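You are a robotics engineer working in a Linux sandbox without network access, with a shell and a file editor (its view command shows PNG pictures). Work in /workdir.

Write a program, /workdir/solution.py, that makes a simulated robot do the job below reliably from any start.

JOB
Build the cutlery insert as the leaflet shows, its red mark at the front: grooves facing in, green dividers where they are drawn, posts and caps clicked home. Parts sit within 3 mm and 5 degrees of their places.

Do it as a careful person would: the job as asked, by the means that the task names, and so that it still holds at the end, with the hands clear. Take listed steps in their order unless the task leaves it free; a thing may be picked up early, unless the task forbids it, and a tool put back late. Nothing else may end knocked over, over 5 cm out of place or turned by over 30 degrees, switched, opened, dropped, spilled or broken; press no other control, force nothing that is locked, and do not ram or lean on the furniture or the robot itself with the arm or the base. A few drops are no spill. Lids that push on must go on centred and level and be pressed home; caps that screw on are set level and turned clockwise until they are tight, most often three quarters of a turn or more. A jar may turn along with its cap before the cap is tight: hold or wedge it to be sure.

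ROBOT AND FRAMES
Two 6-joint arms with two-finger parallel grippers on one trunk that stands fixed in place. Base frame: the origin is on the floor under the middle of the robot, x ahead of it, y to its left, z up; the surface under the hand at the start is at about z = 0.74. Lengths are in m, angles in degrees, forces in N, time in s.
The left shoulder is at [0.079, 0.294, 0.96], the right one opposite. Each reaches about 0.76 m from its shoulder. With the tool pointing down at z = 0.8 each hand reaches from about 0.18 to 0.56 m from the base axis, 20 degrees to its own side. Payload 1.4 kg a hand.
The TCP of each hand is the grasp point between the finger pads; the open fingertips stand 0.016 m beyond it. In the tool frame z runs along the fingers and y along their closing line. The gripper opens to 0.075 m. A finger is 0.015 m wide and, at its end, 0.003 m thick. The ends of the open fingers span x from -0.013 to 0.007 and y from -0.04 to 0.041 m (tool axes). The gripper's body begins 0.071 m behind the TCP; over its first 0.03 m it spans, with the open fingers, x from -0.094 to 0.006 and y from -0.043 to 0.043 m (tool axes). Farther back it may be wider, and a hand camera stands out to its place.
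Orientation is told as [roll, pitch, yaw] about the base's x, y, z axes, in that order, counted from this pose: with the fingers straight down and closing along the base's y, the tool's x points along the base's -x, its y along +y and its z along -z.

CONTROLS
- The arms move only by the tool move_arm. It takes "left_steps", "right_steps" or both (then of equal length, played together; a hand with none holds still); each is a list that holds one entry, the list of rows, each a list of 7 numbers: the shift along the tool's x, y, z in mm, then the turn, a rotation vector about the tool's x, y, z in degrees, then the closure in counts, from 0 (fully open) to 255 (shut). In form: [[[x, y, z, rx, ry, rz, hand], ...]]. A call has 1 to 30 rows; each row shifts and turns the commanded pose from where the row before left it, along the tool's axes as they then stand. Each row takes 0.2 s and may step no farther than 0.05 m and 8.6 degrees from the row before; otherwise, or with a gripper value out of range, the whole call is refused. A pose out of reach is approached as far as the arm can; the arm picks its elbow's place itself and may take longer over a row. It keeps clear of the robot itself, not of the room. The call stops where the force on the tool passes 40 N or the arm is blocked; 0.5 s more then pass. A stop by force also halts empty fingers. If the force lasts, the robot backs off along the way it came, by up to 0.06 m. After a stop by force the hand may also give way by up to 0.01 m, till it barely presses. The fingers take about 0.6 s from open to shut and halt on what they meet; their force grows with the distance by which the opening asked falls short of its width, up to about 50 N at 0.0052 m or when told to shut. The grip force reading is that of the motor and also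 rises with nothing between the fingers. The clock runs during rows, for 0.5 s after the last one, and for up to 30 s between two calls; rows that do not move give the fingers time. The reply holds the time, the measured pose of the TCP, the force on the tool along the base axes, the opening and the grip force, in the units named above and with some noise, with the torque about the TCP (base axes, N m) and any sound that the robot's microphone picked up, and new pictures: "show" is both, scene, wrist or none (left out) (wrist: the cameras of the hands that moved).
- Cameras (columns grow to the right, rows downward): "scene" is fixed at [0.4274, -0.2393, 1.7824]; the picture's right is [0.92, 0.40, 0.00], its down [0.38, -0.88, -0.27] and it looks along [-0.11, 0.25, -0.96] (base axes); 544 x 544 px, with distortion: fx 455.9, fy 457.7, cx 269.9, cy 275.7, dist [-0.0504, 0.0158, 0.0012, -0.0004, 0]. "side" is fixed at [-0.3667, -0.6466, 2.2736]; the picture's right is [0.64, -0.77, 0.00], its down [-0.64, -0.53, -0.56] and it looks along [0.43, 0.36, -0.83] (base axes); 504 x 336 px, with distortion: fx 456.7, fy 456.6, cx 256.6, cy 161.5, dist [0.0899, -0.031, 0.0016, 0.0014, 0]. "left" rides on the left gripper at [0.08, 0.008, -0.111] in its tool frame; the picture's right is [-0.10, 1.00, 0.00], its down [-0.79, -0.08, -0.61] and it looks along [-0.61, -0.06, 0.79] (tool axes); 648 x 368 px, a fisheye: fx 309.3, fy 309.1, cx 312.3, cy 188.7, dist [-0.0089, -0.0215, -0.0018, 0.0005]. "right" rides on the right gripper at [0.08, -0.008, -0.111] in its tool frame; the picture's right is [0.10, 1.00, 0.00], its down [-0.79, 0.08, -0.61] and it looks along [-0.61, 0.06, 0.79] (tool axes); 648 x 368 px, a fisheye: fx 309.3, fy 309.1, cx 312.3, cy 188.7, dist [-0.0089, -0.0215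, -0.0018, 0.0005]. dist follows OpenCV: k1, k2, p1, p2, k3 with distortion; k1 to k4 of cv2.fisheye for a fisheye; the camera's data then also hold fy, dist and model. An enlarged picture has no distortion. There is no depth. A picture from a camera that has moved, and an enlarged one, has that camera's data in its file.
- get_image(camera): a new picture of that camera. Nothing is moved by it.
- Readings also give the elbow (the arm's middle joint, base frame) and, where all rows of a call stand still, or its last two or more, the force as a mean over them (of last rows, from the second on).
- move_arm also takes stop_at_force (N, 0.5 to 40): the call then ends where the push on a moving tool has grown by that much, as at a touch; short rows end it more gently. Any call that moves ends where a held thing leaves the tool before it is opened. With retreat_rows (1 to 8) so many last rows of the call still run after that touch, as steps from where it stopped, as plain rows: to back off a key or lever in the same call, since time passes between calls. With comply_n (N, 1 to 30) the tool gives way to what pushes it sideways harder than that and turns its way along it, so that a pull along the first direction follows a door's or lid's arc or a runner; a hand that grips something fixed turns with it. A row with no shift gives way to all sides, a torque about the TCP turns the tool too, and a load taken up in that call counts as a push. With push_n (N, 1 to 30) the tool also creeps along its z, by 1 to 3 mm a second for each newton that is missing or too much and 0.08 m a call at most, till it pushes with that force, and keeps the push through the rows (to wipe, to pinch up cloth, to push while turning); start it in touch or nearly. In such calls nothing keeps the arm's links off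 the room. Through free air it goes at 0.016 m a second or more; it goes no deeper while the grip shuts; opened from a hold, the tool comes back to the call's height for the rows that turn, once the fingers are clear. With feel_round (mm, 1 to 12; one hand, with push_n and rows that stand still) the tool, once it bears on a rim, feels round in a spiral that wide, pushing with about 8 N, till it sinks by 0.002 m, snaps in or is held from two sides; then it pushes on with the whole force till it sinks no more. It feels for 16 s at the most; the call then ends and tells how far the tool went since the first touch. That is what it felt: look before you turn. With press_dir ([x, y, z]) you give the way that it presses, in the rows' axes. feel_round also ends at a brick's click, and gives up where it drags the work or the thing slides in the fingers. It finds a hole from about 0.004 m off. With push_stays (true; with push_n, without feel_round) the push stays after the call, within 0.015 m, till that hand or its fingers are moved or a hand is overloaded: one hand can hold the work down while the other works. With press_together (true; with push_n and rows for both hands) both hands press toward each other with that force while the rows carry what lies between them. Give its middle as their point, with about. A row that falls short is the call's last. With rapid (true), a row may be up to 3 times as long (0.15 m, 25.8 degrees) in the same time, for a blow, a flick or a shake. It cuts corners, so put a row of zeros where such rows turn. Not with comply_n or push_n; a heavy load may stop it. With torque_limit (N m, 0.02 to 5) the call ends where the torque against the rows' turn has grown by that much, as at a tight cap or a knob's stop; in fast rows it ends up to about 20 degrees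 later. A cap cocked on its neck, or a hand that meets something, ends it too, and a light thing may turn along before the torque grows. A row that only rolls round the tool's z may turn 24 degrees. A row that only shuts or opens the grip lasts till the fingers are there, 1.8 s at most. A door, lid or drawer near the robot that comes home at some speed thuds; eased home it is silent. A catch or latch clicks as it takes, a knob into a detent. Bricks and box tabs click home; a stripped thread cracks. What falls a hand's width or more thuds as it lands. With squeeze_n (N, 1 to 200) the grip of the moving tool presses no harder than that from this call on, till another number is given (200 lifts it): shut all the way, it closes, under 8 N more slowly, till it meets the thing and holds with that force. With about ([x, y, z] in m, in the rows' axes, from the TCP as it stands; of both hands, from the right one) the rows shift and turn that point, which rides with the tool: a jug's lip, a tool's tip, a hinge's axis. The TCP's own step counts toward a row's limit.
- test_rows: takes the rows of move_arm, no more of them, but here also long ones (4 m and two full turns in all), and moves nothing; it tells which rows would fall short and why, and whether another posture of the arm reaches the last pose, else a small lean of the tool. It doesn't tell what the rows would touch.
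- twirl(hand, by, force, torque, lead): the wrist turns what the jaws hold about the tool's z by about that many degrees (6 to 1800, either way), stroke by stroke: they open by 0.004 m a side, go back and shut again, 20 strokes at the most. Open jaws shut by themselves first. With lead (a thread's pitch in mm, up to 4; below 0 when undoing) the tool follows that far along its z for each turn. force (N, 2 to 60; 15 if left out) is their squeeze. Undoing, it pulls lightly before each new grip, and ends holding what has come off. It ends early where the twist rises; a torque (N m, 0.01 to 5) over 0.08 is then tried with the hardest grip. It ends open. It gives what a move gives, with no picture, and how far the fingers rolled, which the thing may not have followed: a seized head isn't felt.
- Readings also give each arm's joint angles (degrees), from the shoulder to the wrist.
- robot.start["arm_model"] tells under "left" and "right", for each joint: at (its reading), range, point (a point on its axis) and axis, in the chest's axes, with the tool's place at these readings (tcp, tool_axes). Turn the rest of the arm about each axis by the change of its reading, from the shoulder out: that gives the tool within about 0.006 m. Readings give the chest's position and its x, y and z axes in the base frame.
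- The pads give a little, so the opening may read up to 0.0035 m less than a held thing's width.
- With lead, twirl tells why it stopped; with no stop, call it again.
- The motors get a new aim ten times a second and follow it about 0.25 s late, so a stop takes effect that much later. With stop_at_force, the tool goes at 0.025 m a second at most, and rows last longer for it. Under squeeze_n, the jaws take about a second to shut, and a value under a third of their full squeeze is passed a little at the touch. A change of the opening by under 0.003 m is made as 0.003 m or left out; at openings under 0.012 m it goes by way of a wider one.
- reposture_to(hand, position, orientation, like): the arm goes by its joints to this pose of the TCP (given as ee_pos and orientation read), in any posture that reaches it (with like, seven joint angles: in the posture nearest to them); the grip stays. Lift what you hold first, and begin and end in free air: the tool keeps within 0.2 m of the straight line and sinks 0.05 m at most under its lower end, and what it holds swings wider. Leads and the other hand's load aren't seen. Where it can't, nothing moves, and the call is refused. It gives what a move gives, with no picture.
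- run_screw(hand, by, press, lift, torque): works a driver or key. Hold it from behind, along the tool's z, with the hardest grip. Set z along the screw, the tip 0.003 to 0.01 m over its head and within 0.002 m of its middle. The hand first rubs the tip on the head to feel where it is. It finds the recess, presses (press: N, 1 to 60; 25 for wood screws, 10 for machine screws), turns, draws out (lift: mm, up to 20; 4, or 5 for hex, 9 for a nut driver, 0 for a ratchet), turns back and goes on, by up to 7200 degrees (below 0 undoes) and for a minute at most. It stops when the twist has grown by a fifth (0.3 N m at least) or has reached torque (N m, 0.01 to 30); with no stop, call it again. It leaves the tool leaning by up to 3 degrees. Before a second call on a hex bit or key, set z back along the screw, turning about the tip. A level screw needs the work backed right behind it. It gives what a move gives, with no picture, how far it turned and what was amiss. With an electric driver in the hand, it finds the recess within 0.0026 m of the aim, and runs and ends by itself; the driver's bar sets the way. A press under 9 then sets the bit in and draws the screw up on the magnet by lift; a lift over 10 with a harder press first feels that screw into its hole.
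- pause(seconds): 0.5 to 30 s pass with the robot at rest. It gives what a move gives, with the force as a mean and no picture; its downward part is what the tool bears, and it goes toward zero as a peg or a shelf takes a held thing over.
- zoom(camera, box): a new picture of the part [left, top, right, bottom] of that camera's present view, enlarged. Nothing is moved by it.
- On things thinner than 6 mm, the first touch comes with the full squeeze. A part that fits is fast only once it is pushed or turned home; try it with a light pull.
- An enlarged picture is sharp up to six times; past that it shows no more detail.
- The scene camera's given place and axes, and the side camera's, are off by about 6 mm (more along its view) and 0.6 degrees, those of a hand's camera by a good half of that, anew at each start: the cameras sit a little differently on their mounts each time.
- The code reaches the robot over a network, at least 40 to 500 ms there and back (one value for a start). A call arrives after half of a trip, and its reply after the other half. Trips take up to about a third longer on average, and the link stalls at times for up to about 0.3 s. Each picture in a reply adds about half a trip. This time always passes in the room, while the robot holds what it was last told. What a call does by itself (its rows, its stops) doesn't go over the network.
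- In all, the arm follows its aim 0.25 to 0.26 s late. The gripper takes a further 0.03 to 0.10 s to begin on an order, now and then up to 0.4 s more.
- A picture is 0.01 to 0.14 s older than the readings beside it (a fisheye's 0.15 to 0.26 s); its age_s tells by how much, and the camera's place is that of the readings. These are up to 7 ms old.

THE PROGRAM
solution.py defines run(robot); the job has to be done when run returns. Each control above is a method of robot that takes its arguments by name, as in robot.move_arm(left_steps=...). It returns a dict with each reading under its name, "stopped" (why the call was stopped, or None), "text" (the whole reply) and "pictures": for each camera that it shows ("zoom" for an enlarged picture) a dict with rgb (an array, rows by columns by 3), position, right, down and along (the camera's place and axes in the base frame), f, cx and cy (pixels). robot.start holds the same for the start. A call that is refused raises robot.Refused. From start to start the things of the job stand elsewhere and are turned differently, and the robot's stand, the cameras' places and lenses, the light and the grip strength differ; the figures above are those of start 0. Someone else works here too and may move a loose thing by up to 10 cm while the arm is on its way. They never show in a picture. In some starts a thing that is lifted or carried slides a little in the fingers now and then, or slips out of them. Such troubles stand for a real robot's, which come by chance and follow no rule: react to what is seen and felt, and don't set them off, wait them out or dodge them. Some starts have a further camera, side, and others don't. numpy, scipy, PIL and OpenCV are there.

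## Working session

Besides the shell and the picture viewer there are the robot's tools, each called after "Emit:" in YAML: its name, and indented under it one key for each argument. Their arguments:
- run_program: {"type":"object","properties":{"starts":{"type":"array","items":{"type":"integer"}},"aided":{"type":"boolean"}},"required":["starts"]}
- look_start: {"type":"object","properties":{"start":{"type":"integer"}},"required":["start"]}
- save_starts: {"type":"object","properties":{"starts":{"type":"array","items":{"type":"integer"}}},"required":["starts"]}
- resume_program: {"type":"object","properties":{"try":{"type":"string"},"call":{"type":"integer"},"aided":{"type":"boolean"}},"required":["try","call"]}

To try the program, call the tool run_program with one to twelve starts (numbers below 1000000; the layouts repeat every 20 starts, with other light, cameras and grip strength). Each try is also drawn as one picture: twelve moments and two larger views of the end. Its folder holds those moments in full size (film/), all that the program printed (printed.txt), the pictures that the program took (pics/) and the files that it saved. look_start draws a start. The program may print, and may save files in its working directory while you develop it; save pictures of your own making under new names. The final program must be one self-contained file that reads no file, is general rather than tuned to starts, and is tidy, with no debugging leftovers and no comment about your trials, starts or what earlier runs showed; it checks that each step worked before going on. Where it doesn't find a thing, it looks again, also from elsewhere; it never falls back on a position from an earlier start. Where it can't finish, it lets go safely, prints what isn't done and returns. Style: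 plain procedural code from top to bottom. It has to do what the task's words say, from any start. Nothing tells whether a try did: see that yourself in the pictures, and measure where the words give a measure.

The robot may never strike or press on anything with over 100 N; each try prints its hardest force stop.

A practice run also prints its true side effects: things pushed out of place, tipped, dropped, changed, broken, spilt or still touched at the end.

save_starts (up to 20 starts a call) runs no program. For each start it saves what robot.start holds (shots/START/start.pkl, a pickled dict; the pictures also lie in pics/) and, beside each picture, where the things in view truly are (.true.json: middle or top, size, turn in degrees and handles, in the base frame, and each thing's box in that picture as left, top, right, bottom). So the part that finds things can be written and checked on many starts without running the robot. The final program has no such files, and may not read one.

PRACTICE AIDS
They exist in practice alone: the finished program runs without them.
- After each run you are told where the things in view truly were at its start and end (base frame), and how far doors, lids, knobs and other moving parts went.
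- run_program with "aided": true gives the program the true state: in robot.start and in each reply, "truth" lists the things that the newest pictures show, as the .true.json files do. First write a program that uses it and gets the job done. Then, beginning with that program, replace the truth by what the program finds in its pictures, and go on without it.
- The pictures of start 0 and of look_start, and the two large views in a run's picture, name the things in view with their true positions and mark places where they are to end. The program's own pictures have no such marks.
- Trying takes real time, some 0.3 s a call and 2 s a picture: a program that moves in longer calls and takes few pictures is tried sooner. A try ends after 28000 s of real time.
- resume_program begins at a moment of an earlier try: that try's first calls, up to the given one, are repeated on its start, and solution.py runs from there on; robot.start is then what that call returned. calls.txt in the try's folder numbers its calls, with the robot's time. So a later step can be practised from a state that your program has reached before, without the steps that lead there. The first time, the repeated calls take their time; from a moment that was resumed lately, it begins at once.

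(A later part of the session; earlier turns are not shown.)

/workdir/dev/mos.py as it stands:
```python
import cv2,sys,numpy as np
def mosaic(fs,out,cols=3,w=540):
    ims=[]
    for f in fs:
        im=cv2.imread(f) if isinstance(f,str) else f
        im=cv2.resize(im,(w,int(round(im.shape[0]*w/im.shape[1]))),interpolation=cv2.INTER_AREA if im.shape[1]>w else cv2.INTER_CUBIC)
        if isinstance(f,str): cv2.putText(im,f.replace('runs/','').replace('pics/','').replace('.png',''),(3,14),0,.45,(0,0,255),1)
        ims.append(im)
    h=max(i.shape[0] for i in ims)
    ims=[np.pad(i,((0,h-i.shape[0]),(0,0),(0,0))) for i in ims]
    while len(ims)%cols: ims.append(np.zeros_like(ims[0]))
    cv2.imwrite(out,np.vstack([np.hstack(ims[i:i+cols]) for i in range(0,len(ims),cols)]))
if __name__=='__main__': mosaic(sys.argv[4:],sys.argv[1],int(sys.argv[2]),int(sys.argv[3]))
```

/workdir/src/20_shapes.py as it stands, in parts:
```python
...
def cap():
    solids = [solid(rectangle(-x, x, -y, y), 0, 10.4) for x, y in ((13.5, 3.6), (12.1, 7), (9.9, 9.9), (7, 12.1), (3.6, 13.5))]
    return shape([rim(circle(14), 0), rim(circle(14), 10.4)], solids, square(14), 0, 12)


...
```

Emit:
run_program:
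  starts: [28,30,31,36,34,39,22,23,25,33,37,24]

```text
start 28: the program ran to its end; ended at 89 s after 47 calls; force stops 0; side effects: none; picture: runs/018_start28/film.png
truly, at the start (base frame, m): long dark wall middle [0.57, 0.412, 0.777], turned 0.0 degrees; short dark wall middle [0.54, 0.33, 0.777], turned 0.0 degrees; long dark wall middle [0.57, 0.371, 0.777], turned 0.0 degrees; short dark wall middle [0.54, 0.289, 0.777], turned 0.0 degrees; pale long divider middle [0.54, -0.23, 0.777], turned 0.0 degrees; pale long divider middle [0.54, -0.271, 0.777], turned 0.0 degrees; pale long divider middle [0.54, -0.312, 0.777], turned 0.0 degrees; green cross divider middle [0.43, -0.162, 0.777], turned -90.0 degrees; green cross divider middle [0.475, -0.162, 0.777], turned -90.0 degrees; green cross divider middle [0.52, -0.162, 0.777], turned -90.0 degrees; green cross divider middle [0.565, -0.162, 0.777], turned -90.0 degrees; green cross divider middle [0.61, -0.162, 0.777], turned -90.0 degrees; slotted corner post middle [0.435, 0.242, 0.786], turned -90.0 degrees; black post cap middle [0.71, 0.155, 0.758], turned -90.0 degrees; slotted corner post middle [0.497, 0.242, 0.786], turned -90.0 degrees; black post cap middle [0.698, 0.101, 0.758], turned 140.0 degrees
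truly, at the end (base frame, m): long dark wall middle [0.57, 0.412, 0.777], turned 0.0 degrees; short dark wall middle [0.54, 0.33, 0.777], turned 0.0 degrees; long dark wall middle [0.57, 0.371, 0.777], turned 0.0 degrees; short dark wall middle [0.54, 0.289, 0.777], turned 0.0 degrees; pale long divider middle [0.54, -0.23, 0.777], turned 0.0 degrees; pale long divider middle [0.54, -0.271, 0.777], turned 0.0 degrees; pale long divider middle [0.54, -0.312, 0.777], turned 0.0 degrees; green cross divider middle [0.43, -0.162, 0.777], turned -90.0 degrees; green cross divider middle [0.475, -0.162, 0.777], turned -90.0 degrees; green cross divider middle [0.52, -0.162, 0.777], turned -90.0 degrees; green cross divider middle [0.565, -0.162, 0.777], turned -90.0 degrees; green cross divider middle [0.61, -0.162, 0.777], turned -90.0 degrees; slotted corner post middle [0.435, 0.242, 0.786], turned -90.0 degrees; black post cap middle [0.351, 0.16, 0.746], turned -31.0 degrees; slotted corner post middle [0.497, 0.242, 0.786], turned -90.0 degrees; black post cap middle [0.711, 0.153, 0.758], turned 142.0 degrees
the cap is not where it was

start 30: the program ran to its end; ended at 58 s after 34 calls; force stops 0; side effects: none; picture: runs/018_start30/film.png
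truly, at the start (base frame, m): long dark wall middle [0.57, 0.412, 0.777], turned 0.0 degrees; short dark wall middle [0.54, 0.33, 0.777], turned 0.0 degrees; long dark wall middle [0.57, 0.371, 0.777], turned 0.0 degrees; short dark wall middle [0.54, 0.289, 0.777], turned 0.0 degrees; pale long divider middle [0.54, -0.23, 0.777], turned 0.0 degrees; pale long divider middle [0.54, -0.271, 0.777], turned 0.0 degrees; pale long divider middle [0.54, -0.312, 0.777], turned 0.0 degrees; green cross divider middle [0.43, -0.162, 0.777], turned -90.0 degrees; green cross divider middle [0.475, -0.162, 0.777], turned -90.0 degrees; green cross divider middle [0.52, -0.162, 0.777], turned -90.0 degrees; green cross divider middle [0.565, -0.162, 0.777], turned -90.0 degrees; green cross divider middle [0.61, -0.162, 0.777], turned -90.0 degrees; slotted corner post middle [0.435, 0.242, 0.786], turned -90.0 degrees; black post cap middle [0.71, 0.155, 0.758], turned -90.0 degrees; slotted corner post middle [0.497, 0.242, 0.786], turned -90.0 degrees; black post cap middle [0.71, 0.085, 0.758], turned -90.0 degrees
truly, at the end (base frame, m): long dark wall middle [0.57, 0.412, 0.777], turned 0.0 degrees; short dark wall middle [0.54, 0.33, 0.777], turned 0.0 degrees; long dark wall middle [0.57, 0.371, 0.777], turned 0.0 degrees; short dark wall middle [0.54, 0.289, 0.777], turned 0.0 degrees; pale long divider middle [0.54, -0.23, 0.777], turned 0.0 degrees; pale long divider middle [0.54, -0.271, 0.777], turned 0.0 degrees; pale long divider middle [0.54, -0.312, 0.777], turned 0.0 degrees; green cross divider middle [0.43, -0.162, 0.777], turned -90.0 degrees; green cross divider middle [0.475, -0.162, 0.777], turned -90.0 degrees; green cross divider middle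 [0.52, -0.162, 0.777], turned -90.0 degrees; green cross divider middle [0.565, -0.162, 0.777], turned -90.0 degrees; green cross divider middle [0.61, -0.162, 0.777], turned -90.0 degrees; slotted corner post middle [0.435, 0.242, 0.786], turned -90.0 degrees; black post cap middle [0.71, 0.155, 0.758], turned -90.0 degrees; slotted corner post middle [0.497, 0.242, 0.786], turned -90.0 degrees; black post cap middle [0.71, 0.085, 0.758], turned -90.0 degrees
the fingers missed the cap

start 31: the program ran to its end; ended at 91 s after 59 calls; force stops 0; side effects: none; picture: runs/018_start31/film.png
truly, at the start (base frame, m): long dark wall middle [0.57, 0.362, 0.777], turned 0.0 degrees; short dark wall middle [0.54, 0.28, 0.777], turned 0.0 degrees; long dark wall middle [0.57, 0.321, 0.777], turned 0.0 degrees; short dark wall middle [0.54, 0.239, 0.777], turned 0.0 degrees; pale long divider middle [0.54, -0.28, 0.777], turned 0.0 degrees; pale long divider middle [0.54, -0.321, 0.777], turned 0.0 degrees; pale long divider middle [0.54, -0.362, 0.777], turned 0.0 degrees; green cross divider middle [0.43, -0.212, 0.777], turned -90.0 degrees; green cross divider middle [0.475, -0.212, 0.777], turned -90.0 degrees; green cross divider middle [0.52, -0.212, 0.777], turned -90.0 degrees; green cross divider middle [0.565, -0.212, 0.777], turned -90.0 degrees; green cross divider middle [0.61, -0.212, 0.777], turned -90.0 degrees; slotted corner post middle [0.435, 0.192, 0.786], turned -90.0 degrees; black post cap middle [0.7, 0.103, 0.758], turned -15.0 degrees; slotted corner post middle [0.497, 0.192, 0.786], turned -90.0 degrees; black post cap middle [0.71, 0.035, 0.758], turned -90.0 degrees
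truly, at the end (base frame, m): long dark wall middle [0.57, 0.362, 0.777], turned 0.0 degrees; short dark wall middle [0.54, 0.28, 0.777], turned 0.0 degrees; long dark wall middle [0.57, 0.321, 0.777], turned 0.0 degrees; short dark wall middle [0.54, 0.239, 0.777], turned 0.0 degrees; pale long divider middle [0.54, -0.28, 0.777], turned 0.0 degrees; pale long divider middle [0.54, -0.321, 0.777], turned 0.0 degrees; pale long divider middle [0.54, -0.362, 0.777], turned 0.0 degrees; green cross divider middle [0.43, -0.212, 0.777], turned -90.0 degrees; green cross divider middle [0.475, -0.212, 0.777], turned -90.0 degrees; green cross divider middle [0.52, -0.212, 0.777], turned -90.0 degrees; green cross divider middle [0.565, -0.212, 0.777], turned -90.0 degrees; green cross divider middle [0.61, -0.212, 0.777], turned -90.0 degrees; slotted corner post middle [0.435, 0.192, 0.786], turned -90.0 degrees; black post cap middle [0.733, 0.102, 0.758], turned -89.0 degrees; slotted corner post middle [0.497, 0.192, 0.786], turned -90.0 degrees; black post cap middle [0.71, 0.035, 0.758], turned -90.0 degrees
the fingers missed the cap

start 36: the program ran to its end; ended at 1413 s after 1114 calls; force stops 0; side effects: none; picture: runs/018_start36/film.png
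truly, at the start (base frame, m): long dark wall middle [0.57, 0.362, 0.777], turned 0.0 degrees; short dark wall middle [0.54, 0.28, 0.777], turned 0.0 degrees; long dark wall middle [0.57, 0.321, 0.777], turned 0.0 degrees; short dark wall middle [0.54, 0.239, 0.777], turned 0.0 degrees; pale long divider middle [0.54, -0.28, 0.777], turned 0.0 degrees; pale long divider middle [0.54, -0.321, 0.777], turned 0.0 degrees; pale long divider middle [0.54, -0.362, 0.777], turned 0.0 degrees; green cross divider middle [0.43, -0.212, 0.777], turned -90.0 degrees; green cross divider middle [0.475, -0.212, 0.777], turned -90.0 degrees; green cross divider middle [0.52, -0.212, 0.777], turned -90.0 degrees; green cross divider middle [0.565, -0.212, 0.777], turned -90.0 degrees; green cross divider middle [0.61, -0.212, 0.777], turned -90.0 degrees; slotted corner post middle [0.435, 0.192, 0.786], turned -90.0 degrees; black post cap middle [0.71, 0.105, 0.758], turned -90.0 degrees; slotted corner post middle [0.497, 0.192, 0.786], turned -90.0 degrees; black post cap middle [0.694, 0.054, 0.758], turned 51.0 degrees
truly, at the end (base frame, m): long dark wall middle [0.431, 0.001, 0.787], turned -90.0 degrees; short dark wall middle [0.539, -0.138, 0.787], turned 0.0 degrees; long dark wall middle [0.648, 0.0, 0.787], turned 90.0 degrees; short dark wall middle [0.539, 0.138, 0.787], turned 180.0 degrees; pale long divider middle [0.539, 0.069, 0.787], turned 0.0 degrees; pale long divider middle [0.539, 0.0, 0.787], turned 0.0 degrees; pale long divider middle [0.539, -0.069, 0.787], turned 0.0 degrees; green cross divider middle [0.591, 0.104, 0.787], turned -90.0 degrees; green cross divider middle [0.591, -0.035, 0.787], turned -90.0 degrees; green cross divider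 middle [0.539, 0.034, 0.787], turned -90.0 degrees; green cross divider middle [0.487, 0.103, 0.787], turned -91.0 degrees; green cross divider middle [0.487, -0.103, 0.787], turned -90.0 degrees; slotted corner post middle [0.647, -0.138, 0.786], turned 180.0 degrees; black post cap middle [0.432, 0.139, 0.819], turned -93.0 degrees; slotted corner post middle [0.431, -0.137, 0.786], turned -90.0 degrees; black post cap middle [0.431, -0.138, 0.818], turned 59.0 degrees

start 34: the program ran to its end; ended at 1284 s after 1184 calls; force stops 0; side effects: none; picture: runs/018_start34/film.png
truly, at the start (base frame, m): long dark wall middle [0.52, 0.412, 0.777], turned 0.0 degrees; short dark wall middle [0.49, 0.33, 0.777], turned 0.0 degrees; long dark wall middle [0.52, 0.371, 0.777], turned 0.0 degrees; short dark wall middle [0.49, 0.289, 0.777], turned 0.0 degrees; pale long divider middle [0.49, -0.23, 0.777], turned 0.0 degrees; pale long divider middle [0.49, -0.271, 0.777], turned 0.0 degrees; pale long divider middle [0.49, -0.312, 0.777], turned 0.0 degrees; green cross divider middle [0.38, -0.162, 0.777], turned -90.0 degrees; green cross divider middle [0.425, -0.162, 0.777], turned -90.0 degrees; green cross divider middle [0.47, -0.162, 0.777], turned -90.0 degrees; green cross divider middle [0.515, -0.162, 0.777], turned -90.0 degrees; green cross divider middle [0.56, -0.162, 0.777], turned -90.0 degrees; slotted corner post middle [0.385, 0.242, 0.786], turned -90.0 degrees; black post cap middle [0.665, 0.215, 0.758], turned -75.0 degrees; slotted corner post middle [0.447, 0.242, 0.786], turned -90.0 degrees; black post cap middle [0.66, 0.085, 0.758], turned -90.0 degrees
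truly, at the end (base frame, m): long dark wall middle [0.381, 0.051, 0.787], turned -90.0 degrees; short dark wall middle [0.49, 0.189, 0.787], turned 180.0 degrees; long dark wall middle [0.598, 0.051, 0.787], turned 90.0 degrees; short dark wall middle [0.489, -0.087, 0.787], turned 0.0 degrees; pale long divider middle [0.49, 0.12, 0.787], turned 0.0 degrees; pale long divider middle [0.49, 0.051, 0.787], turned 0.0 degrees; pale long divider middle [0.489, -0.018, 0.787], turned 0.0 degrees; green cross divider middle [0.542, 0.154, 0.787], turned -90.0 degrees; green cross divider middle [0.541, 0.016, 0.787], turned -90.0 degrees; green cross divider middle [0.49, 0.086, 0.787], turned -90.0 degrees; green cross divider middle [0.438, 0.155, 0.787], turned -90.0 degrees; green cross divider middle [0.437, -0.052, 0.787], turned -90.0 degrees; slotted corner post middle [0.597, -0.088, 0.786], turned -90.0 degrees; black post cap middle [0.382, 0.189, 0.819], turned -76.0 degrees; slotted corner post middle [0.381, -0.087, 0.786], turned -90.0 degrees; black post cap middle [0.381, -0.087, 0.819], turned -90.0 degrees

start 39: the program ran to its end; ended at 89 s after 51 calls; force stops 0; side effects: none; picture: runs/018_start39/film.png
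truly, at the start (base frame, m): long dark wall middle [0.52, 0.412, 0.777], turned 0.0 degrees; short dark wall middle [0.49, 0.33, 0.777], turned 0.0 degrees; long dark wall middle [0.52, 0.371, 0.777], turned 0.0 degrees; short dark wall middle [0.49, 0.289, 0.777], turned 0.0 degrees; pale long divider middle [0.49, -0.23, 0.777], turned 0.0 degrees; pale long divider middle [0.49, -0.271, 0.777], turned 0.0 degrees; pale long divider middle [0.49, -0.312, 0.777], turned 0.0 degrees; green cross divider middle [0.38, -0.162, 0.777], turned -90.0 degrees; green cross divider middle [0.425, -0.162, 0.777], turned -90.0 degrees; green cross divider middle [0.47, -0.162, 0.777], turned -90.0 degrees; green cross divider middle [0.515, -0.162, 0.777], turned -90.0 degrees; green cross divider middle [0.56, -0.162, 0.777], turned -90.0 degrees; slotted corner post middle [0.385, 0.242, 0.786], turned -90.0 degrees; black post cap middle [0.651, 0.141, 0.758], turned -36.0 degrees; slotted corner post middle [0.447, 0.242, 0.786], turned -90.0 degrees; black post cap middle [0.66, 0.085, 0.758], turned -90.0 degrees
truly, at the end (base frame, m): long dark wall middle [0.52, 0.412, 0.777], turned 0.0 degrees; short dark wall middle [0.49, 0.33, 0.777], turned 0.0 degrees; long dark wall middle [0.52, 0.371, 0.777], turned 0.0 degrees; short dark wall middle [0.49, 0.289, 0.777], turned 0.0 degrees; pale long divider middle [0.49, -0.23, 0.777], turned 0.0 degrees; pale long divider middle [0.49, -0.271, 0.777], turned 0.0 degrees; pale long divider middle [0.49, -0.312, 0.777], turned 0.0 degrees; green cross divider middle [0.38, -0.162, 0.777], turned -90.0 degrees; green cross divider middle [0.425, -0.162, 0.777], turned -90.0 degrees; green cross divider middle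 [0.47, -0.162, 0.777], turned -90.0 degrees; green cross divider middle [0.515, -0.162, 0.777], turned -90.0 degrees; green cross divider middle [0.56, -0.162, 0.777], turned -90.0 degrees; slotted corner post middle [0.385, 0.242, 0.786], turned -90.0 degrees; black post cap middle [0.299, 0.159, 0.746], turned 39.0 degrees; slotted corner post middle [0.447, 0.242, 0.786], turned -90.0 degrees; black post cap middle [0.637, 0.143, 0.758], turned -92.0 degrees
the cap is not where it was

start 22: the program ran to its end; ended at 441 s after 355 calls; force stops 0; side effects: none; picture: runs/018_start22/film.png
truly, at the start (base frame, m): long dark wall middle [0.47, 0.412, 0.777], turned 0.0 degrees; short dark wall middle [0.44, 0.33, 0.777], turned 0.0 degrees; long dark wall middle [0.47, 0.371, 0.777], turned 0.0 degrees; short dark wall middle [0.44, 0.289, 0.777], turned 0.0 degrees; pale long divider middle [0.44, -0.23, 0.777], turned 0.0 degrees; pale long divider middle [0.44, -0.271, 0.777], turned 0.0 degrees; pale long divider middle [0.44, -0.312, 0.777], turned 0.0 degrees; green cross divider middle [0.33, -0.162, 0.777], turned -90.0 degrees; green cross divider middle [0.375, -0.162, 0.777], turned -90.0 degrees; green cross divider middle [0.42, -0.162, 0.777], turned -90.0 degrees; green cross divider middle [0.465, -0.162, 0.777], turned -90.0 degrees; green cross divider middle [0.51, -0.162, 0.777], turned -90.0 degrees; slotted corner post middle [0.335, 0.242, 0.786], turned -90.0 degrees; black post cap middle [0.61, 0.194, 0.758], turned -74.0 degrees; slotted corner post middle [0.397, 0.242, 0.786], turned -90.0 degrees; black post cap middle [0.61, 0.085, 0.758], turned -90.0 degrees
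truly, at the end (base frame, m): long dark wall middle [0.331, 0.051, 0.787], turned -90.0 degrees; short dark wall middle [0.44, 0.33, 0.777], turned 0.0 degrees; long dark wall middle [0.547, 0.05, 0.787], turned 90.0 degrees; short dark wall middle [0.44, 0.289, 0.777], turned 0.0 degrees; pale long divider middle [0.44, -0.23, 0.777], turned 0.0 degrees; pale long divider middle [0.44, -0.271, 0.777], turned 0.0 degrees; pale long divider middle [0.44, -0.312, 0.777], turned 0.0 degrees; green cross divider middle [0.33, -0.162, 0.777], turned -90.0 degrees; green cross divider middle [0.375, -0.162, 0.777], turned -90.0 degrees; green cross divider middle [0.42, -0.162, 0.777], turned -90.0 degrees; green cross divider middle [0.465, -0.162, 0.777], turned -90.0 degrees; green cross divider middle [0.51, -0.162, 0.777], turned -90.0 degrees; slotted corner post middle [0.331, -0.088, 0.786], turned -90.0 degrees; black post cap middle [0.61, 0.194, 0.758], turned -74.0 degrees; slotted corner post middle [0.547, -0.088, 0.786], turned -90.0 degrees; black post cap middle [0.252, 0.093, 0.746], turned 135.0 degrees
the long wall does not go home

start 23: the program ran to its end; ended at 1376 s after 851 calls; force stops 0; side effects: none; picture: runs/018_start23/film.png
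truly, at the start (base frame, m): long dark wall middle [0.47, 0.362, 0.777], turned 0.0 degrees; short dark wall middle [0.44, 0.28, 0.777], turned 0.0 degrees; long dark wall middle [0.47, 0.321, 0.777], turned 0.0 degrees; short dark wall middle [0.44, 0.239, 0.777], turned 0.0 degrees; pale long divider middle [0.44, -0.28, 0.777], turned 0.0 degrees; pale long divider middle [0.44, -0.321, 0.777], turned 0.0 degrees; pale long divider middle [0.44, -0.362, 0.777], turned 0.0 degrees; green cross divider middle [0.33, -0.212, 0.777], turned -90.0 degrees; green cross divider middle [0.375, -0.212, 0.777], turned -90.0 degrees; green cross divider middle [0.42, -0.212, 0.777], turned -90.0 degrees; green cross divider middle [0.465, -0.212, 0.777], turned -90.0 degrees; green cross divider middle [0.51, -0.212, 0.777], turned -90.0 degrees; slotted corner post middle [0.335, 0.192, 0.786], turned -90.0 degrees; black post cap middle [0.62, 0.166, 0.758], turned 162.0 degrees; slotted corner post middle [0.397, 0.192, 0.786], turned -90.0 degrees; black post cap middle [0.61, 0.035, 0.758], turned -90.0 degrees
truly, at the end (base frame, m): long dark wall middle [0.331, 0.0, 0.787], turned -90.0 degrees; short dark wall middle [0.439, 0.138, 0.787], turned 180.0 degrees; long dark wall middle [0.548, 0.0, 0.787], turned 90.0 degrees; short dark wall middle [0.439, -0.138, 0.787], turned 0.0 degrees; pale long divider middle [0.439, 0.069, 0.787], turned 0.0 degrees; pale long divider middle [0.439, 0.0, 0.787], turned 0.0 degrees; pale long divider middle [0.438, -0.069, 0.787], turned 0.0 degrees; green cross divider middle [0.491, -0.034, 0.787], turned -90.0 degrees; green cross divider middle [0.491, 0.104, 0.787], turned -90.0 degrees; green cross divider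 middle [0.439, 0.034, 0.787], turned -90.0 degrees; green cross divider middle [0.388, 0.104, 0.787], turned -90.0 degrees; green cross divider middle [0.386, -0.104, 0.787], turned -90.0 degrees; slotted corner post middle [0.547, -0.138, 0.786], turned 180.0 degrees; black post cap middle [0.331, 0.138, 0.819], turned 162.0 degrees; slotted corner post middle [0.331, -0.138, 0.786], turned -90.0 degrees; black post cap middle [0.547, 0.138, 0.819], turned -90.0 degrees

start 25: the program ran to its end; ended at 437 s after 320 calls; force stops 0; side effects: none; picture: runs/018_start25/film.png
truly, at the start (base frame, m): long dark wall middle [0.47, 0.412, 0.777], turned 0.0 degrees; short dark wall middle [0.44, 0.33, 0.777], turned 0.0 degrees; long dark wall middle [0.47, 0.371, 0.777], turned 0.0 degrees; short dark wall middle [0.44, 0.289, 0.777], turned 0.0 degrees; pale long divider middle [0.44, -0.23, 0.777], turned 0.0 degrees; pale long divider middle [0.44, -0.271, 0.777], turned 0.0 degrees; pale long divider middle [0.44, -0.312, 0.777], turned 0.0 degrees; green cross divider middle [0.33, -0.162, 0.777], turned -90.0 degrees; green cross divider middle [0.375, -0.162, 0.777], turned -90.0 degrees; green cross divider middle [0.42, -0.162, 0.777], turned -90.0 degrees; green cross divider middle [0.465, -0.162, 0.777], turned -90.0 degrees; green cross divider middle [0.51, -0.162, 0.777], turned -90.0 degrees; slotted corner post middle [0.335, 0.242, 0.786], turned -90.0 degrees; black post cap middle [0.61, 0.155, 0.758], turned -90.0 degrees; slotted corner post middle [0.397, 0.242, 0.786], turned -90.0 degrees; black post cap middle [0.61, 0.085, 0.758], turned -90.0 degrees
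truly, at the end (base frame, m): long dark wall middle [0.332, 0.049, 0.787], turned -90.0 degrees; short dark wall middle [0.44, 0.33, 0.777], turned 0.0 degrees; long dark wall middle [0.548, 0.05, 0.787], turned 90.0 degrees; short dark wall middle [0.44, 0.289, 0.777], turned 0.0 degrees; pale long divider middle [0.44, -0.23, 0.777], turned 0.0 degrees; pale long divider middle [0.44, -0.271, 0.777], turned 0.0 degrees; pale long divider middle [0.44, -0.312, 0.777], turned 0.0 degrees; green cross divider middle [0.33, -0.162, 0.777], turned -90.0 degrees; green cross divider middle [0.375, -0.162, 0.777], turned -90.0 degrees; green cross divider middle [0.42, -0.162, 0.777], turned -90.0 degrees; green cross divider middle [0.465, -0.162, 0.777], turned -90.0 degrees; green cross divider middle [0.51, -0.162, 0.777], turned -90.0 degrees; slotted corner post middle [0.332, -0.088, 0.786], turned -90.0 degrees; black post cap middle [0.61, 0.155, 0.758], turned -90.0 degrees; slotted corner post middle [0.548, -0.088, 0.786], turned -91.0 degrees; black post cap middle [0.248, 0.092, 0.746], turned 150.0 degrees
the long wall does not go home

start 33: the program ran to its end; ended at 947 s after 657 calls; force stops 0; side effects: none; picture: runs/018_start33/film.png
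truly, at the start (base frame, m): long dark wall middle [0.42, 0.362, 0.777], turned 0.0 degrees; short dark wall middle [0.39, 0.28, 0.777], turned 0.0 degrees; long dark wall middle [0.42, 0.321, 0.777], turned 0.0 degrees; short dark wall middle [0.39, 0.239, 0.777], turned 0.0 degrees; pale long divider middle [0.39, -0.28, 0.777], turned 0.0 degrees; pale long divider middle [0.39, -0.321, 0.777], turned 0.0 degrees; pale long divider middle [0.39, -0.362, 0.777], turned 0.0 degrees; green cross divider middle [0.28, -0.212, 0.777], turned -90.0 degrees; green cross divider middle [0.325, -0.212, 0.777], turned -90.0 degrees; green cross divider middle [0.37, -0.212, 0.777], turned -90.0 degrees; green cross divider middle [0.415, -0.212, 0.777], turned -90.0 degrees; green cross divider middle [0.46, -0.212, 0.777], turned -90.0 degrees; slotted corner post middle [0.285, 0.192, 0.786], turned -90.0 degrees; black post cap middle [0.56, 0.105, 0.758], turned -90.0 degrees; slotted corner post middle [0.347, 0.192, 0.786], turned -90.0 degrees; black post cap middle [0.56, 0.035, 0.758], turned -90.0 degrees
truly, at the end (base frame, m): long dark wall middle [0.281, 0.0, 0.787], turned -90.0 degrees; short dark wall middle [0.39, 0.139, 0.787], turned 180.0 degrees; long dark wall middle [0.498, 0.0, 0.787], turned 90.0 degrees; short dark wall middle [0.389, -0.138, 0.787], turned 0.0 degrees; pale long divider middle [0.389, 0.069, 0.787], turned 0.0 degrees; pale long divider middle [0.389, 0.0, 0.787], turned 0.0 degrees; pale long divider middle [0.388, -0.069, 0.787], turned 0.0 degrees; green cross divider middle [0.442, 0.105, 0.787], turned -91.0 degrees; green cross divider middle [0.441, -0.035, 0.787], turned -90.0 degrees; green cross divider middle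 [0.389, 0.034, 0.787], turned -90.0 degrees; green cross divider middle [0.337, 0.103, 0.787], turned -90.0 degrees; green cross divider middle [0.336, -0.103, 0.787], turned -90.0 degrees; slotted corner post middle [0.497, -0.138, 0.786], turned -91.0 degrees; black post cap middle [0.56, 0.105, 0.758], turned -90.0 degrees; slotted corner post middle [0.498, 0.138, 0.786], turned -91.0 degrees; black post cap middle [0.56, 0.035, 0.758], turned -90.0 degrees
the cap is not where it was

start 37: the program ran to its end; ended at 891 s after 754 calls; force stops 0; side effects: none; picture: runs/018_start37/film.png
truly, at the start (base frame, m): long dark wall middle [0.42, 0.412, 0.777], turned 0.0 degrees; short dark wall middle [0.39, 0.33, 0.777], turned 0.0 degrees; long dark wall middle [0.42, 0.371, 0.777], turned 0.0 degrees; short dark wall middle [0.39, 0.289, 0.777], turned 0.0 degrees; pale long divider middle [0.39, -0.23, 0.777], turned 0.0 degrees; pale long divider middle [0.39, -0.271, 0.777], turned 0.0 degrees; pale long divider middle [0.39, -0.312, 0.777], turned 0.0 degrees; green cross divider middle [0.28, -0.162, 0.777], turned -90.0 degrees; green cross divider middle [0.325, -0.162, 0.777], turned -90.0 degrees; green cross divider middle [0.37, -0.162, 0.777], turned -90.0 degrees; green cross divider middle [0.415, -0.162, 0.777], turned -90.0 degrees; green cross divider middle [0.46, -0.162, 0.777], turned -90.0 degrees; slotted corner post middle [0.285, 0.242, 0.786], turned -90.0 degrees; black post cap middle [0.548, 0.173, 0.758], turned 91.0 degrees; slotted corner post middle [0.347, 0.242, 0.786], turned -90.0 degrees; black post cap middle [0.56, 0.085, 0.758], turned -90.0 degrees
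truly, at the end (base frame, m): long dark wall middle [0.281, 0.05, 0.787], turned -90.0 degrees; short dark wall middle [0.39, 0.189, 0.787], turned -180.0 degrees; long dark wall middle [0.498, 0.051, 0.787], turned 90.0 degrees; short dark wall middle [0.389, -0.088, 0.787], turned 0.0 degrees; pale long divider middle [0.39, 0.12, 0.787], turned 0.0 degrees; pale long divider middle [0.39, 0.051, 0.787], turned 0.0 degrees; pale long divider middle [0.389, -0.019, 0.787], turned 0.0 degrees; green cross divider middle [0.441, 0.155, 0.787], turned -90.0 degrees; green cross divider middle [0.441, 0.017, 0.787], turned -90.0 degrees; green cross divider middle [0.39, 0.085, 0.787], turned -90.0 degrees; green cross divider middle [0.338, 0.155, 0.787], turned -90.0 degrees; green cross divider middle [0.337, -0.054, 0.787], turned -90.0 degrees; slotted corner post middle [0.497, -0.088, 0.786], turned 0.0 degrees; black post cap middle [0.497, 0.188, 0.819], turned 90.0 degrees; slotted corner post middle [0.497, 0.188, 0.786], turned -91.0 degrees; black post cap middle [0.281, -0.088, 0.819], turned -89.0 degrees

start 24: the program ran to its end; ended at 1452 s after 1174 calls; force stops 0; side effects: none; picture: runs/018_start24/film.png
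truly, at the start (base frame, m): long dark wall middle [0.47, 0.362, 0.777], turned 0.0 degrees; short dark wall middle [0.44, 0.28, 0.777], turned 0.0 degrees; long dark wall middle [0.47, 0.321, 0.777], turned 0.0 degrees; short dark wall middle [0.44, 0.239, 0.777], turned 0.0 degrees; pale long divider middle [0.44, -0.28, 0.777], turned 0.0 degrees; pale long divider middle [0.44, -0.321, 0.777], turned 0.0 degrees; pale long divider middle [0.44, -0.362, 0.777], turned 0.0 degrees; green cross divider middle [0.33, -0.212, 0.777], turned -90.0 degrees; green cross divider middle [0.375, -0.212, 0.777], turned -90.0 degrees; green cross divider middle [0.42, -0.212, 0.777], turned -90.0 degrees; green cross divider middle [0.465, -0.212, 0.777], turned -90.0 degrees; green cross divider middle [0.51, -0.212, 0.777], turned -90.0 degrees; slotted corner post middle [0.335, 0.192, 0.786], turned -90.0 degrees; black post cap middle [0.613, 0.151, 0.758], turned -23.0 degrees; slotted corner post middle [0.397, 0.192, 0.786], turned -90.0 degrees; black post cap middle [0.61, 0.035, 0.758], turned -90.0 degrees
truly, at the end (base frame, m): long dark wall middle [0.331, 0.0, 0.787], turned -90.0 degrees; short dark wall middle [0.439, 0.138, 0.787], turned 180.0 degrees; long dark wall middle [0.548, 0.0, 0.787], turned 90.0 degrees; short dark wall middle [0.439, -0.139, 0.787], turned 0.0 degrees; pale long divider middle [0.439, 0.069, 0.787], turned 0.0 degrees; pale long divider middle [0.438, 0.0, 0.787], turned 0.0 degrees; pale long divider middle [0.438, -0.069, 0.787], turned 0.0 degrees; green cross divider middle [0.491, -0.035, 0.787], turned -90.0 degrees; green cross divider middle [0.491, 0.103, 0.787], turned -90.0 degrees; green cross divider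 middle [0.439, 0.035, 0.787], turned -91.0 degrees; green cross divider middle [0.387, 0.104, 0.787], turned 90.0 degrees; green cross divider middle [0.386, -0.104, 0.787], turned -90.0 degrees; slotted corner post middle [0.547, -0.138, 0.786], turned 180.0 degrees; black post cap middle [0.331, -0.138, 0.819], turned -114.0 degrees; slotted corner post middle [0.331, -0.138, 0.786], turned -90.0 degrees; black post cap middle [0.547, -0.138, 0.819], turned 76.0 degrees
```

```bash
cd /workdir
for s in 28 30 31 39; do echo == $s; python3 dev/show.py 18_$s 19 -k note,call | grep -v checkpoint | cut -c1-170|tail -8; done; echo == 33;python3 dev/show.py 18_33 -k note | grep -E "caps|leaflet|\[\[\(|carry cap|TROUB"| cut -c1-250
```

```text
== 28
n19 carry cap left 4.2 lean 0 w 28.0 grip [-9.04  2.42 18.76] [-15. -45.   0.] to [-190.  110.]
n27 gripped 26.7 [-1.18 -0.43  0.78 -0.75 -0.39  0.06]
n36 seated [-1.33 -0.08 -1.41 -0.09  0.28  0.06] [-1.3, 2.0, 1.7]
n40 put cap [ 1.28 -0.01  0.35  0.04  0.02  0.  ]
n40 carry cap left 6.1 lean 0 w 28.0 grip [-9.04  2.42 18.76] [-15. -45.   0.] to [-190.   40.]
n44 TROUBLE the cap is not where it was
n46 get_image None ['taken']
n47 get_image None ['taken']
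== 30
n19 leaflet 0.83 [ 1.2  -0.    1.25  0.   -0.01  1.26 -0.   -0.    1.27 -0.01 -0.01  1.34]
n19 [[(52, 103.5), (52, -34.5), (0, 34.5), (-52, 103.5), (-52, -103.5)], [(52, 103.5), (52, -34.5), (0, 34.5), (-52, 103.5), (-52, -103.5)], [(52, 103.5), (52, -34.5), (0
n19 carry cap right 8.1 lean 0 w 28.0 grip [-9.04  2.42 18.76] [-15. -45.   0.] to [-190. -180.]
n31 gripped 0.0 [-5.31  0.93 -1.51  0.15 -1.17 -0.  ]
n31 TROUBLE the fingers missed the cap
n33 get_image None ['taken']
n34 get_image None ['taken']
== 31
n30 gripped 26.6 [-6.33  0.36 -1.38 -0.41 -1.47 -0.34]
n40 seated [-1.32 -2.13 -0.93 -0.3   0.16 -0.09] [0.0, 0.8, 1.9]
n44 put cap [ 1.19  1.72  0.32  0.23 -0.68 -0.01]
n44 carry cap left 8.4 lean 0 w 28.0 grip [-9.04  2.42 18.76] [-15. -45.   0.] to [-190.  110.]
n56 gripped 0.0 [ 5.8   0.16  0.5   0.17  1.08 -0.09]
n56 TROUBLE the fingers missed the cap
n58 get_image None ['taken']
n59 get_image None ['taken']
== 39
n19 carry cap left 1.4 lean 0 w 28.0 grip [-8.19  2.19 19.26] [-15. -40.   0.] to [-190.  110.]
n28 gripped 27.0 [-0.47 -1.    1.81 -0.04  0.2   0.14]
n39 seated [ 0.22 -0.04 -0.51 -0.13  0.22  0.28] [-0.6, -0.5, 5.6]
n43 put cap [-0.74  0.2  -0.01  0.51 -0.37  0.  ]
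n43 carry cap left 1.9 lean 0 w 28.0 grip [-8.19  2.19 19.26] [-15. -40.   0.] to [-190.   40.]
n48 TROUBLE the cap is not where it was
n50 get_image None ['taken']
n51 get_image None ['taken']
== 33
n4 caps [(np.float64(0.89), array([ 170., -105.])), (np.float64(0.85), array([170., 105.])), (np.float64(0.87), array([170.,  36.]))]
n5 leaflet 0.81 [ 1.23  0.01  1.22 -0.   -0.    1.24 -0.01  0.    1.25  0.01 -0.01  1.21]
n18 leaflet 0.72 [ 1.73 -0.    1.71  0.01 -0.01  1.76 -0.   -0.01  1.69  0.01 -0.01  1.66]
n19 leaflet 0.82 [ 1.34 -0.    1.43  0.    0.01  1.4  -0.   -0.01  1.43  0.   -0.01  1.5 ]
n19 [[(52, 103.5), (52, -34.5), (0, 34.5), (-52, 103.5), (-52, -103.5)], [(52, 103.5), (52, -34.5), (0, 34.5), (-52, 103.5), (-52, -103.5)], [(52, 103.5), (52, -34.5), (0, 34.5), (-52, 103.5), (-52, -103.5)]]
n618 carry cap right 0.2 lean 0 w 28.0 grip [-4.51 -1.21 19.93] [ 15. -20.   0.] to [ 108. -138.]
n649 carry cap left 0.4 lean 0 w 28.0 grip [-5.64  0.   19.96] [  0. -25.   0.] to [108. 138.]
n654 TROUBLE the cap is not where it was
```

```bash
cd /workdir; for s in 22 25; do echo == $s; python3 dev/show.py 18_$s -k note,call | grep -v checkpoint | cut -c1-150|tail -24; done
```

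```text
== 22
n276 gripped 9.7 [-0.28  0.08 -0.6   0.34  0.19 -0.05]
n290 hover [-0.06 -0.48 -5.52  0.46  0.17  0.  ] [ 46.  25.  98.  47.  83. -46.]
n291 landed -3.0 [-1.87  1.21 -2.7  -0.11 -0.71 -0.1 ] [-2.2, 3.9, 4.1]
n292 landed -3.1 [-1.79  1.24 -2.56 -0.25 -0.86 -0.1 ] [-1.6, 2.7, 5.5]
n293 landed -3.0 [-1.82  1.21 -2.48 -0.24 -0.88 -0.14] [-2.9, 2.0, 8.0]
n295 seen in -5.3 [-2.07  0.08 -4.48 -0.36 -0.41 -0.13]
n304 hover [ 0.22 -0.12 -5.73  0.48  0.3   0.01] [ 46.  25.  98.  48.  83. -46.]
n305 landed 3.7 [ 0.56 -1.02  5.64 -0.83 -1.65 -0.05] [-0.4, -1.3, -0.8]
n306 landed 6.3 [ 0.45 -1.05  8.53 -0.99 -1.81 -0.08] [-0.5, 0.8, -0.7]
n308 seen in 6.0 [ 0.44 -1.09  8.94 -1.27 -1.9   0.02]
n309 seated [ 0.23 -0.23 -0.62  0.11 -0.31 -0.05] [2.8, -1.7, 5.2]
n313 put long wall [-0.13  1.2   1.92 -0.04  0.5   0.03]
n313 touch long wall left 0.0 [44. 35. 92. 47. 90. -2.] [0. 0. 0.]
n322 pressed 7 1 False [-0.7, -0.2, 0.7] [ 0.  -0.1 -0.   0.   0.1 -0. ]
n325 put long wall [ 0.38  1.05  3.84  0.36  0.16 -0.21]
n325 touch long wall left 0.0 [44. 34. 93. 47. 90. -2.] [0. 0. 0.]
n336 pressed 7 1 False [1.9, -3.1, 0.0] [ 0.   0.1  0.1 -0.4 -0.2  0. ]
n339 put long wall [-1.39  0.62 11.36  1.12 -1.35  0.11]
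n339 touch long wall left 0.0 [45. 33. 92. 49. 90. -2.] [ 0. -0.  0.]
n349 pressed 7 1 False [1.8, -1.8, -1.1] [-0.1  0.8  0.3 -0.6 -0.1  0. ]
n352 put long wall [-0.25  1.3   6.57  0.97 -0.22  0.06]
n352 TROUBLE the long wall does not go home
n354 get_image None ['taken']
n355 get_image None ['taken']
== 25
n246 right_up 2 5 [-4.95  2.32 -7.14  0.43  1.11 -0.16] [ 21.  57.  50.  65.  95. 111.]
n247 close-up 114
n248 seated [ -0.42   0.88 -42.28  -0.11   7.79  -0.23] [-4.2, 1.8, -0.5]
n252 put long wall [ 0.19  0.18 -0.05 -0.07 -0.14  0.13]
n252 carry long wall left 0.0 lean 0 w 10.0 grip [-3.36  0.   45.53] [  0. -10.   0.] to [-108.    0.]
n259 gripped 9.5 [ 0.3  -0.32  0.06  0.18 -0.11  0.22]
n274 hover [ 0.32  0.53 -5.81  0.07 -0.14  0.08] [ 45.  26.  99.  48.  84. -45.]
n275 landed 2.0 [ 0.85 -0.71  4.8  -1.21 -1.19 -0.1 ] [-2.3, 3.8, -1.5]
n276 landed 5.0 [ 0.93 -0.64  8.01 -1.34 -1.35 -0.1 ] [-0.4, -0.3, 1.5]
n278 seen in 5.3 [ 1.12 -0.38  7.09 -0.77 -1.41 -0.2 ]
n279 seated [ 0.45  0.59 -1.51  0.24 -0.13 -0.07] [-1.1, 1.6, 4.1]
n283 put long wall [ 0.2   0.44  1.87 -0.07 -0.03 -0.03]
n283 touch long wall left 0.0 [43. 37. 90. 51. 92.  1.] [ 0. -0.  0.]
n292 pressed 7 1 False [-0.3, 0.2, 0.2] [-0.  -0.  -0.   0.1  0.1 -0. ]
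n295 put long wall [ 0.3  -0.87  4.09 -0.5   0.1  -0.41]
n295 touch long wall left 0.0 [44. 37. 90. 51. 92.  1.] [ 0. -0.  0.]
n303 pressed 7 1 False [0.1, 0.9, -1.1] [-0.1 -0.   0.   0.1 -0.1  0. ]
n306 put long wall [ 0.53 -0.99  3.44 -0.55  0.16 -0.44]
n306 touch long wall left 0.0 [44. 37. 90. 51. 92.  1.] [ 0. -0.  0.]
n314 pressed 7 1 False [0.1, -0.1, 0.4] [ 0.  -0.  -0.   0.1 -0.1  0. ]
n317 put long wall [ 0.54 -0.88  3.45 -0.54  0.16 -0.43]
n317 TROUBLE the long wall does not go home
n319 get_image None ['taken']
n320 get_image None ['taken']
```

```bash
cd /workdir; python3 dev/show.py 18_25 279 296 -k fit | cut -c1-170; python3 dev/show.py 18_30 20 32 -k steer,fit | cut -c1-150;python3 dev/show.py 18_31 44 57 -k steer,fit | cut -c1-150; python3 dev/show.py 18_33 0 5 -k note,fit| cut -c1-200
```

```text
n282 [465] kit 0.60 [ 0.86  0.07 -0.43 -0.01 -0.06  0.07] sd [0.34 0.36 0.22 0.03 0.03 0.05] [(129, 727)]
n283 [466] kit 0.57 [-1.66  0.05  0.35 -0.26  0.07  0.06] sd [0.36 0.58 0.47 0.12 0.08 0.08] [(130, 545)]
n283 [467] long wall 0.60 [-0.44  0.2   1.87  0.03 -0.07 -0.03] sd [0.16 0.1  0.13 0.12 0.11 0.02] [(129, 154), (130, 267)]
n284 [470] kit 0.56 [ 0.02  0.11  0.23  0.04 -0.04 -0.07] sd [0.36 0.34 0.23 0.04 0.04 0.05] [(131, 964)]
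n287 [473] kit 0.61 [-2.42 -2.15 -0.3  -0.46  0.35 -0.1 ] sd [0.4  0.54 0.3  0.11 0.07 0.05] [(132, 543)]
n287 [474] long wall 0.70 [ 0.36  0.83 -0.62 -0.44  0.46 -0.02] sd [0.16 0.09 0.23 0.09 0.22 0.08] [(132, 260)]
n289 [476] kit 0.57 [-0.75 -1.67 -0.49 -0.22  0.12  0.  ] sd [0.37 0.5  0.28 0.11 0.07 0.05] [(133, 508)]
n294 [484] kit 0.61 [ 0.77 -0.05 -0.33 -0.04 -0.05  0.03] sd [0.33 0.36 0.22 0.03 0.03 0.05] [(134, 699)]
n295 [485] kit 0.59 [-0.83  0.01 -0.69 -0.15  0.    0.03] sd [0.38 0.5  0.28 0.1  0.07 0.05] [(135, 574)]
n295 [486] long wall 0.57 [ 0.87  0.3   4.09 -0.1  -0.5  -0.41] sd [0.21 0.1  0.3  0.09 0.26 0.08] [(134, 146), (135, 262)]
n296 [489] kit 0.58 [-0.09 -0.    0.15  0.01 -0.01 -0.09] sd [0.36 0.34 0.23 0.04 0.04 0.05] [(136, 954)]
n20 [28] kit 0.63 [ 0.3  -0.06  0.19  0.2  -0.06  0.09] sd [0.45 0.41 0.27 0.04 0.04 0.06] [(12, 1114)]
n23 [31] kit 0.49 [  8.84  -8.42 -15.42  -1.2   -0.23   2.12] sd [0.7  0.69 0.6  0.32 0.28 0.2 ] [(13, 152)]
n23 [32] cap 0.78 [ 0.16 -0.38  0.16 -0.17 -0.6  -0.01] sd [0.4  0.11 0.23 0.44 0.4  1.5 ] [(13, 28)]
n25 [34] kit 0.64 [-0.06  3.23 -2.57  0.46 -0.1   0.28] sd [0.24 0.44 0.51 0.23 0.11 0.14] [(14, 181)]
n25 {'e': array([-0.56,  2.58,  4.52,  0.35, -0.04,  0.13]), 'lead': array([0.42, 1.2 , 0.88, 0.29, 0.83, 0.85])}
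n26 {'e': array([ 2.01,  1.14,  3.43, -0.12, -0.27, -0.03]), 'lead': array([0.42, 1.18, 0.54, 0.5 , 0.81, 0.8 ])}
n27 {'e': array([-2.82, -0.57, -2.58, -0.34,  0.52, -0.02]), 'lead': array([0.42, 1.2 , 0.37, 0.41, 0.81, 0.8 ])}
n28 {'e': array([-1.03, -1.18, -0.46, -0.38,  0.29,  0.07]), 'lead': array([0.42, 1.19, 0.4 , 0.5 , 0.81, 0.76])}
n29 {'e': array([ 2.51, -1.65,  2.95, -0.07, -0.12, -0.28]), 'lead': array([0.42, 1.16, 0.09, 0.68, 0.81, 0.7 ])}
n30 {'e': array([1.06, 0.88, 0.92, 0.33, 0.18, 0.14]), 'lead': array([0.42, 1.18, 0.1 , 0.75, 0.76, 0.73])}
n44 [63] kit 0.63 [ 0.11  0.33  0.05 -0.01  0.05  0.01] sd [0.76 0.33 0.74 0.05 0.1  0.06] [(21, 245)]
n44 [64] cap 0.69 [ 1.9   0.9   0.32 -0.14 -0.71 -0.01] sd [0.16 0.14 0.07 0.42 0.39 1.  ] [(20, 31), (21, 30)]
n46 [69] kit 0.59 [-0.8  -0.1  -0.28  0.04  0.04  0.08] sd [0.5  0.49 0.28 0.04 0.04 0.06] [(22, 952)]
n49 [72] kit 0.76 [-6.66  1.56 -0.98 -1.84  0.65 -0.25] sd [0.47 0.59 0.39 0.25 0.22 0.17] [(23, 118)]
n49 [73] cap 0.77 [ 0.86  0.67  0.03 -0.11 -0.78  0.02] sd [0.46 0.22 0.22 0.46 0.42 1.5 ] [(23, 30)]
n51 [75] kit 0.73 [ 0.61 -0.72 -1.41  0.25  0.07  0.1 ] sd [0.22 0.38 0.5  0.2  0.08 0.12] [(24, 101)]
n51 {'e': array([ 2.59, -0.51,  3.2 , -0.06, -0.57,  0.24]), 'lead': array([0.47, 2.01, 1.6 , 0.99, 0.93, 0.92])}
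n52 {'e': array([-0.97,  1.19, -1.9 ,  0.07,  0.12,  0.44]), 'lead': array([0.47, 1.97, 1.58, 0.91, 0.93, 0.87])}
n53 {'e': array([ 2.98, -0.64,  3.11, -0.08, -0.48,  0.16]), 'lead': array([0.47, 2.03, 1.27, 0.94, 0.91, 0.79])}
n54 {'e': array([-2.05,  0.51, -3.03, -0.  ,  0.25,  0.31]), 'lead': array([0.47, 2.1 , 0.89, 1.12, 0.91, 0.73])}
n55 {'e': array([ 0.51, -0.57, -0.11,  0.01, -0.19,  0.11]), 'lead': array([0.47, 2.18, 0.8 , 1.14, 0.91, 0.67])}
n3 [2] kit 0.54 [-73.3   -2.15   3.7    0.14   0.15   0.46] sd [0.31 0.28 0.99 0.21 0.22 0.06] [(1, 723)]
n3 [3] kit 0.57 [-0.05 -0.   -0.19  0.06  0.06 -0.01] sd [0.31 0.26 0.94 0.21 0.24 0.06] [(1, 723)]
n4 discs [[172.0, -106.0, 0.54], [172.0, 34.0, 0.5], [172.0, 104.0, 0.51]]
n4 [5] cap 0.89 [-1.52  1.47  0.    0.    0.    0.  ] sd [0.24 0.24 0.3  0.1  0.1  0.1 ] [(2, 40)]
n4 [6] cap 0.85 [-1.64  1.5   0.    0.   -0.    0.  ] sd [0.26 0.3  0.3  0.1  0.1  0.1 ] [(2, 40)]
n4 [7] cap 0.87 [-1.72  1.81  0.    0.   -0.    0.  ] sd [0.25 0.27 0.3  0.1  0.1  0.1 ] [(2, 40)]
n4 caps [(np.float64(0.89), array([ 170., -105.])), (np.float64(0.85), array([170., 105.])), (np.float64(0.87), array([170.,  36.]))]
n5 leaflet 0.81 [ 1.23  0.01  1.22 -0.   -0.    1.24 -0.01  0.    1.25  0.01 -0.01  1.21]
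```

```bash
cd /workdir; python3 dev/show.py 18_25 -p 467 486 w880; cp v/a.png v/b.png; python3 dev/show.py 18_33 -z 2 w600; cp v/a.png v/c.png;  python3 dev/show.py 18_30 -p 31 34 w600; cp v/a.png v/d.png; python3 dev/show.py 18_31 -p 72 75 w600; python3 dev/mos.py v/a.png 2 900 v/d.png v/a.png v/c.png
```

```text
(no output)
```

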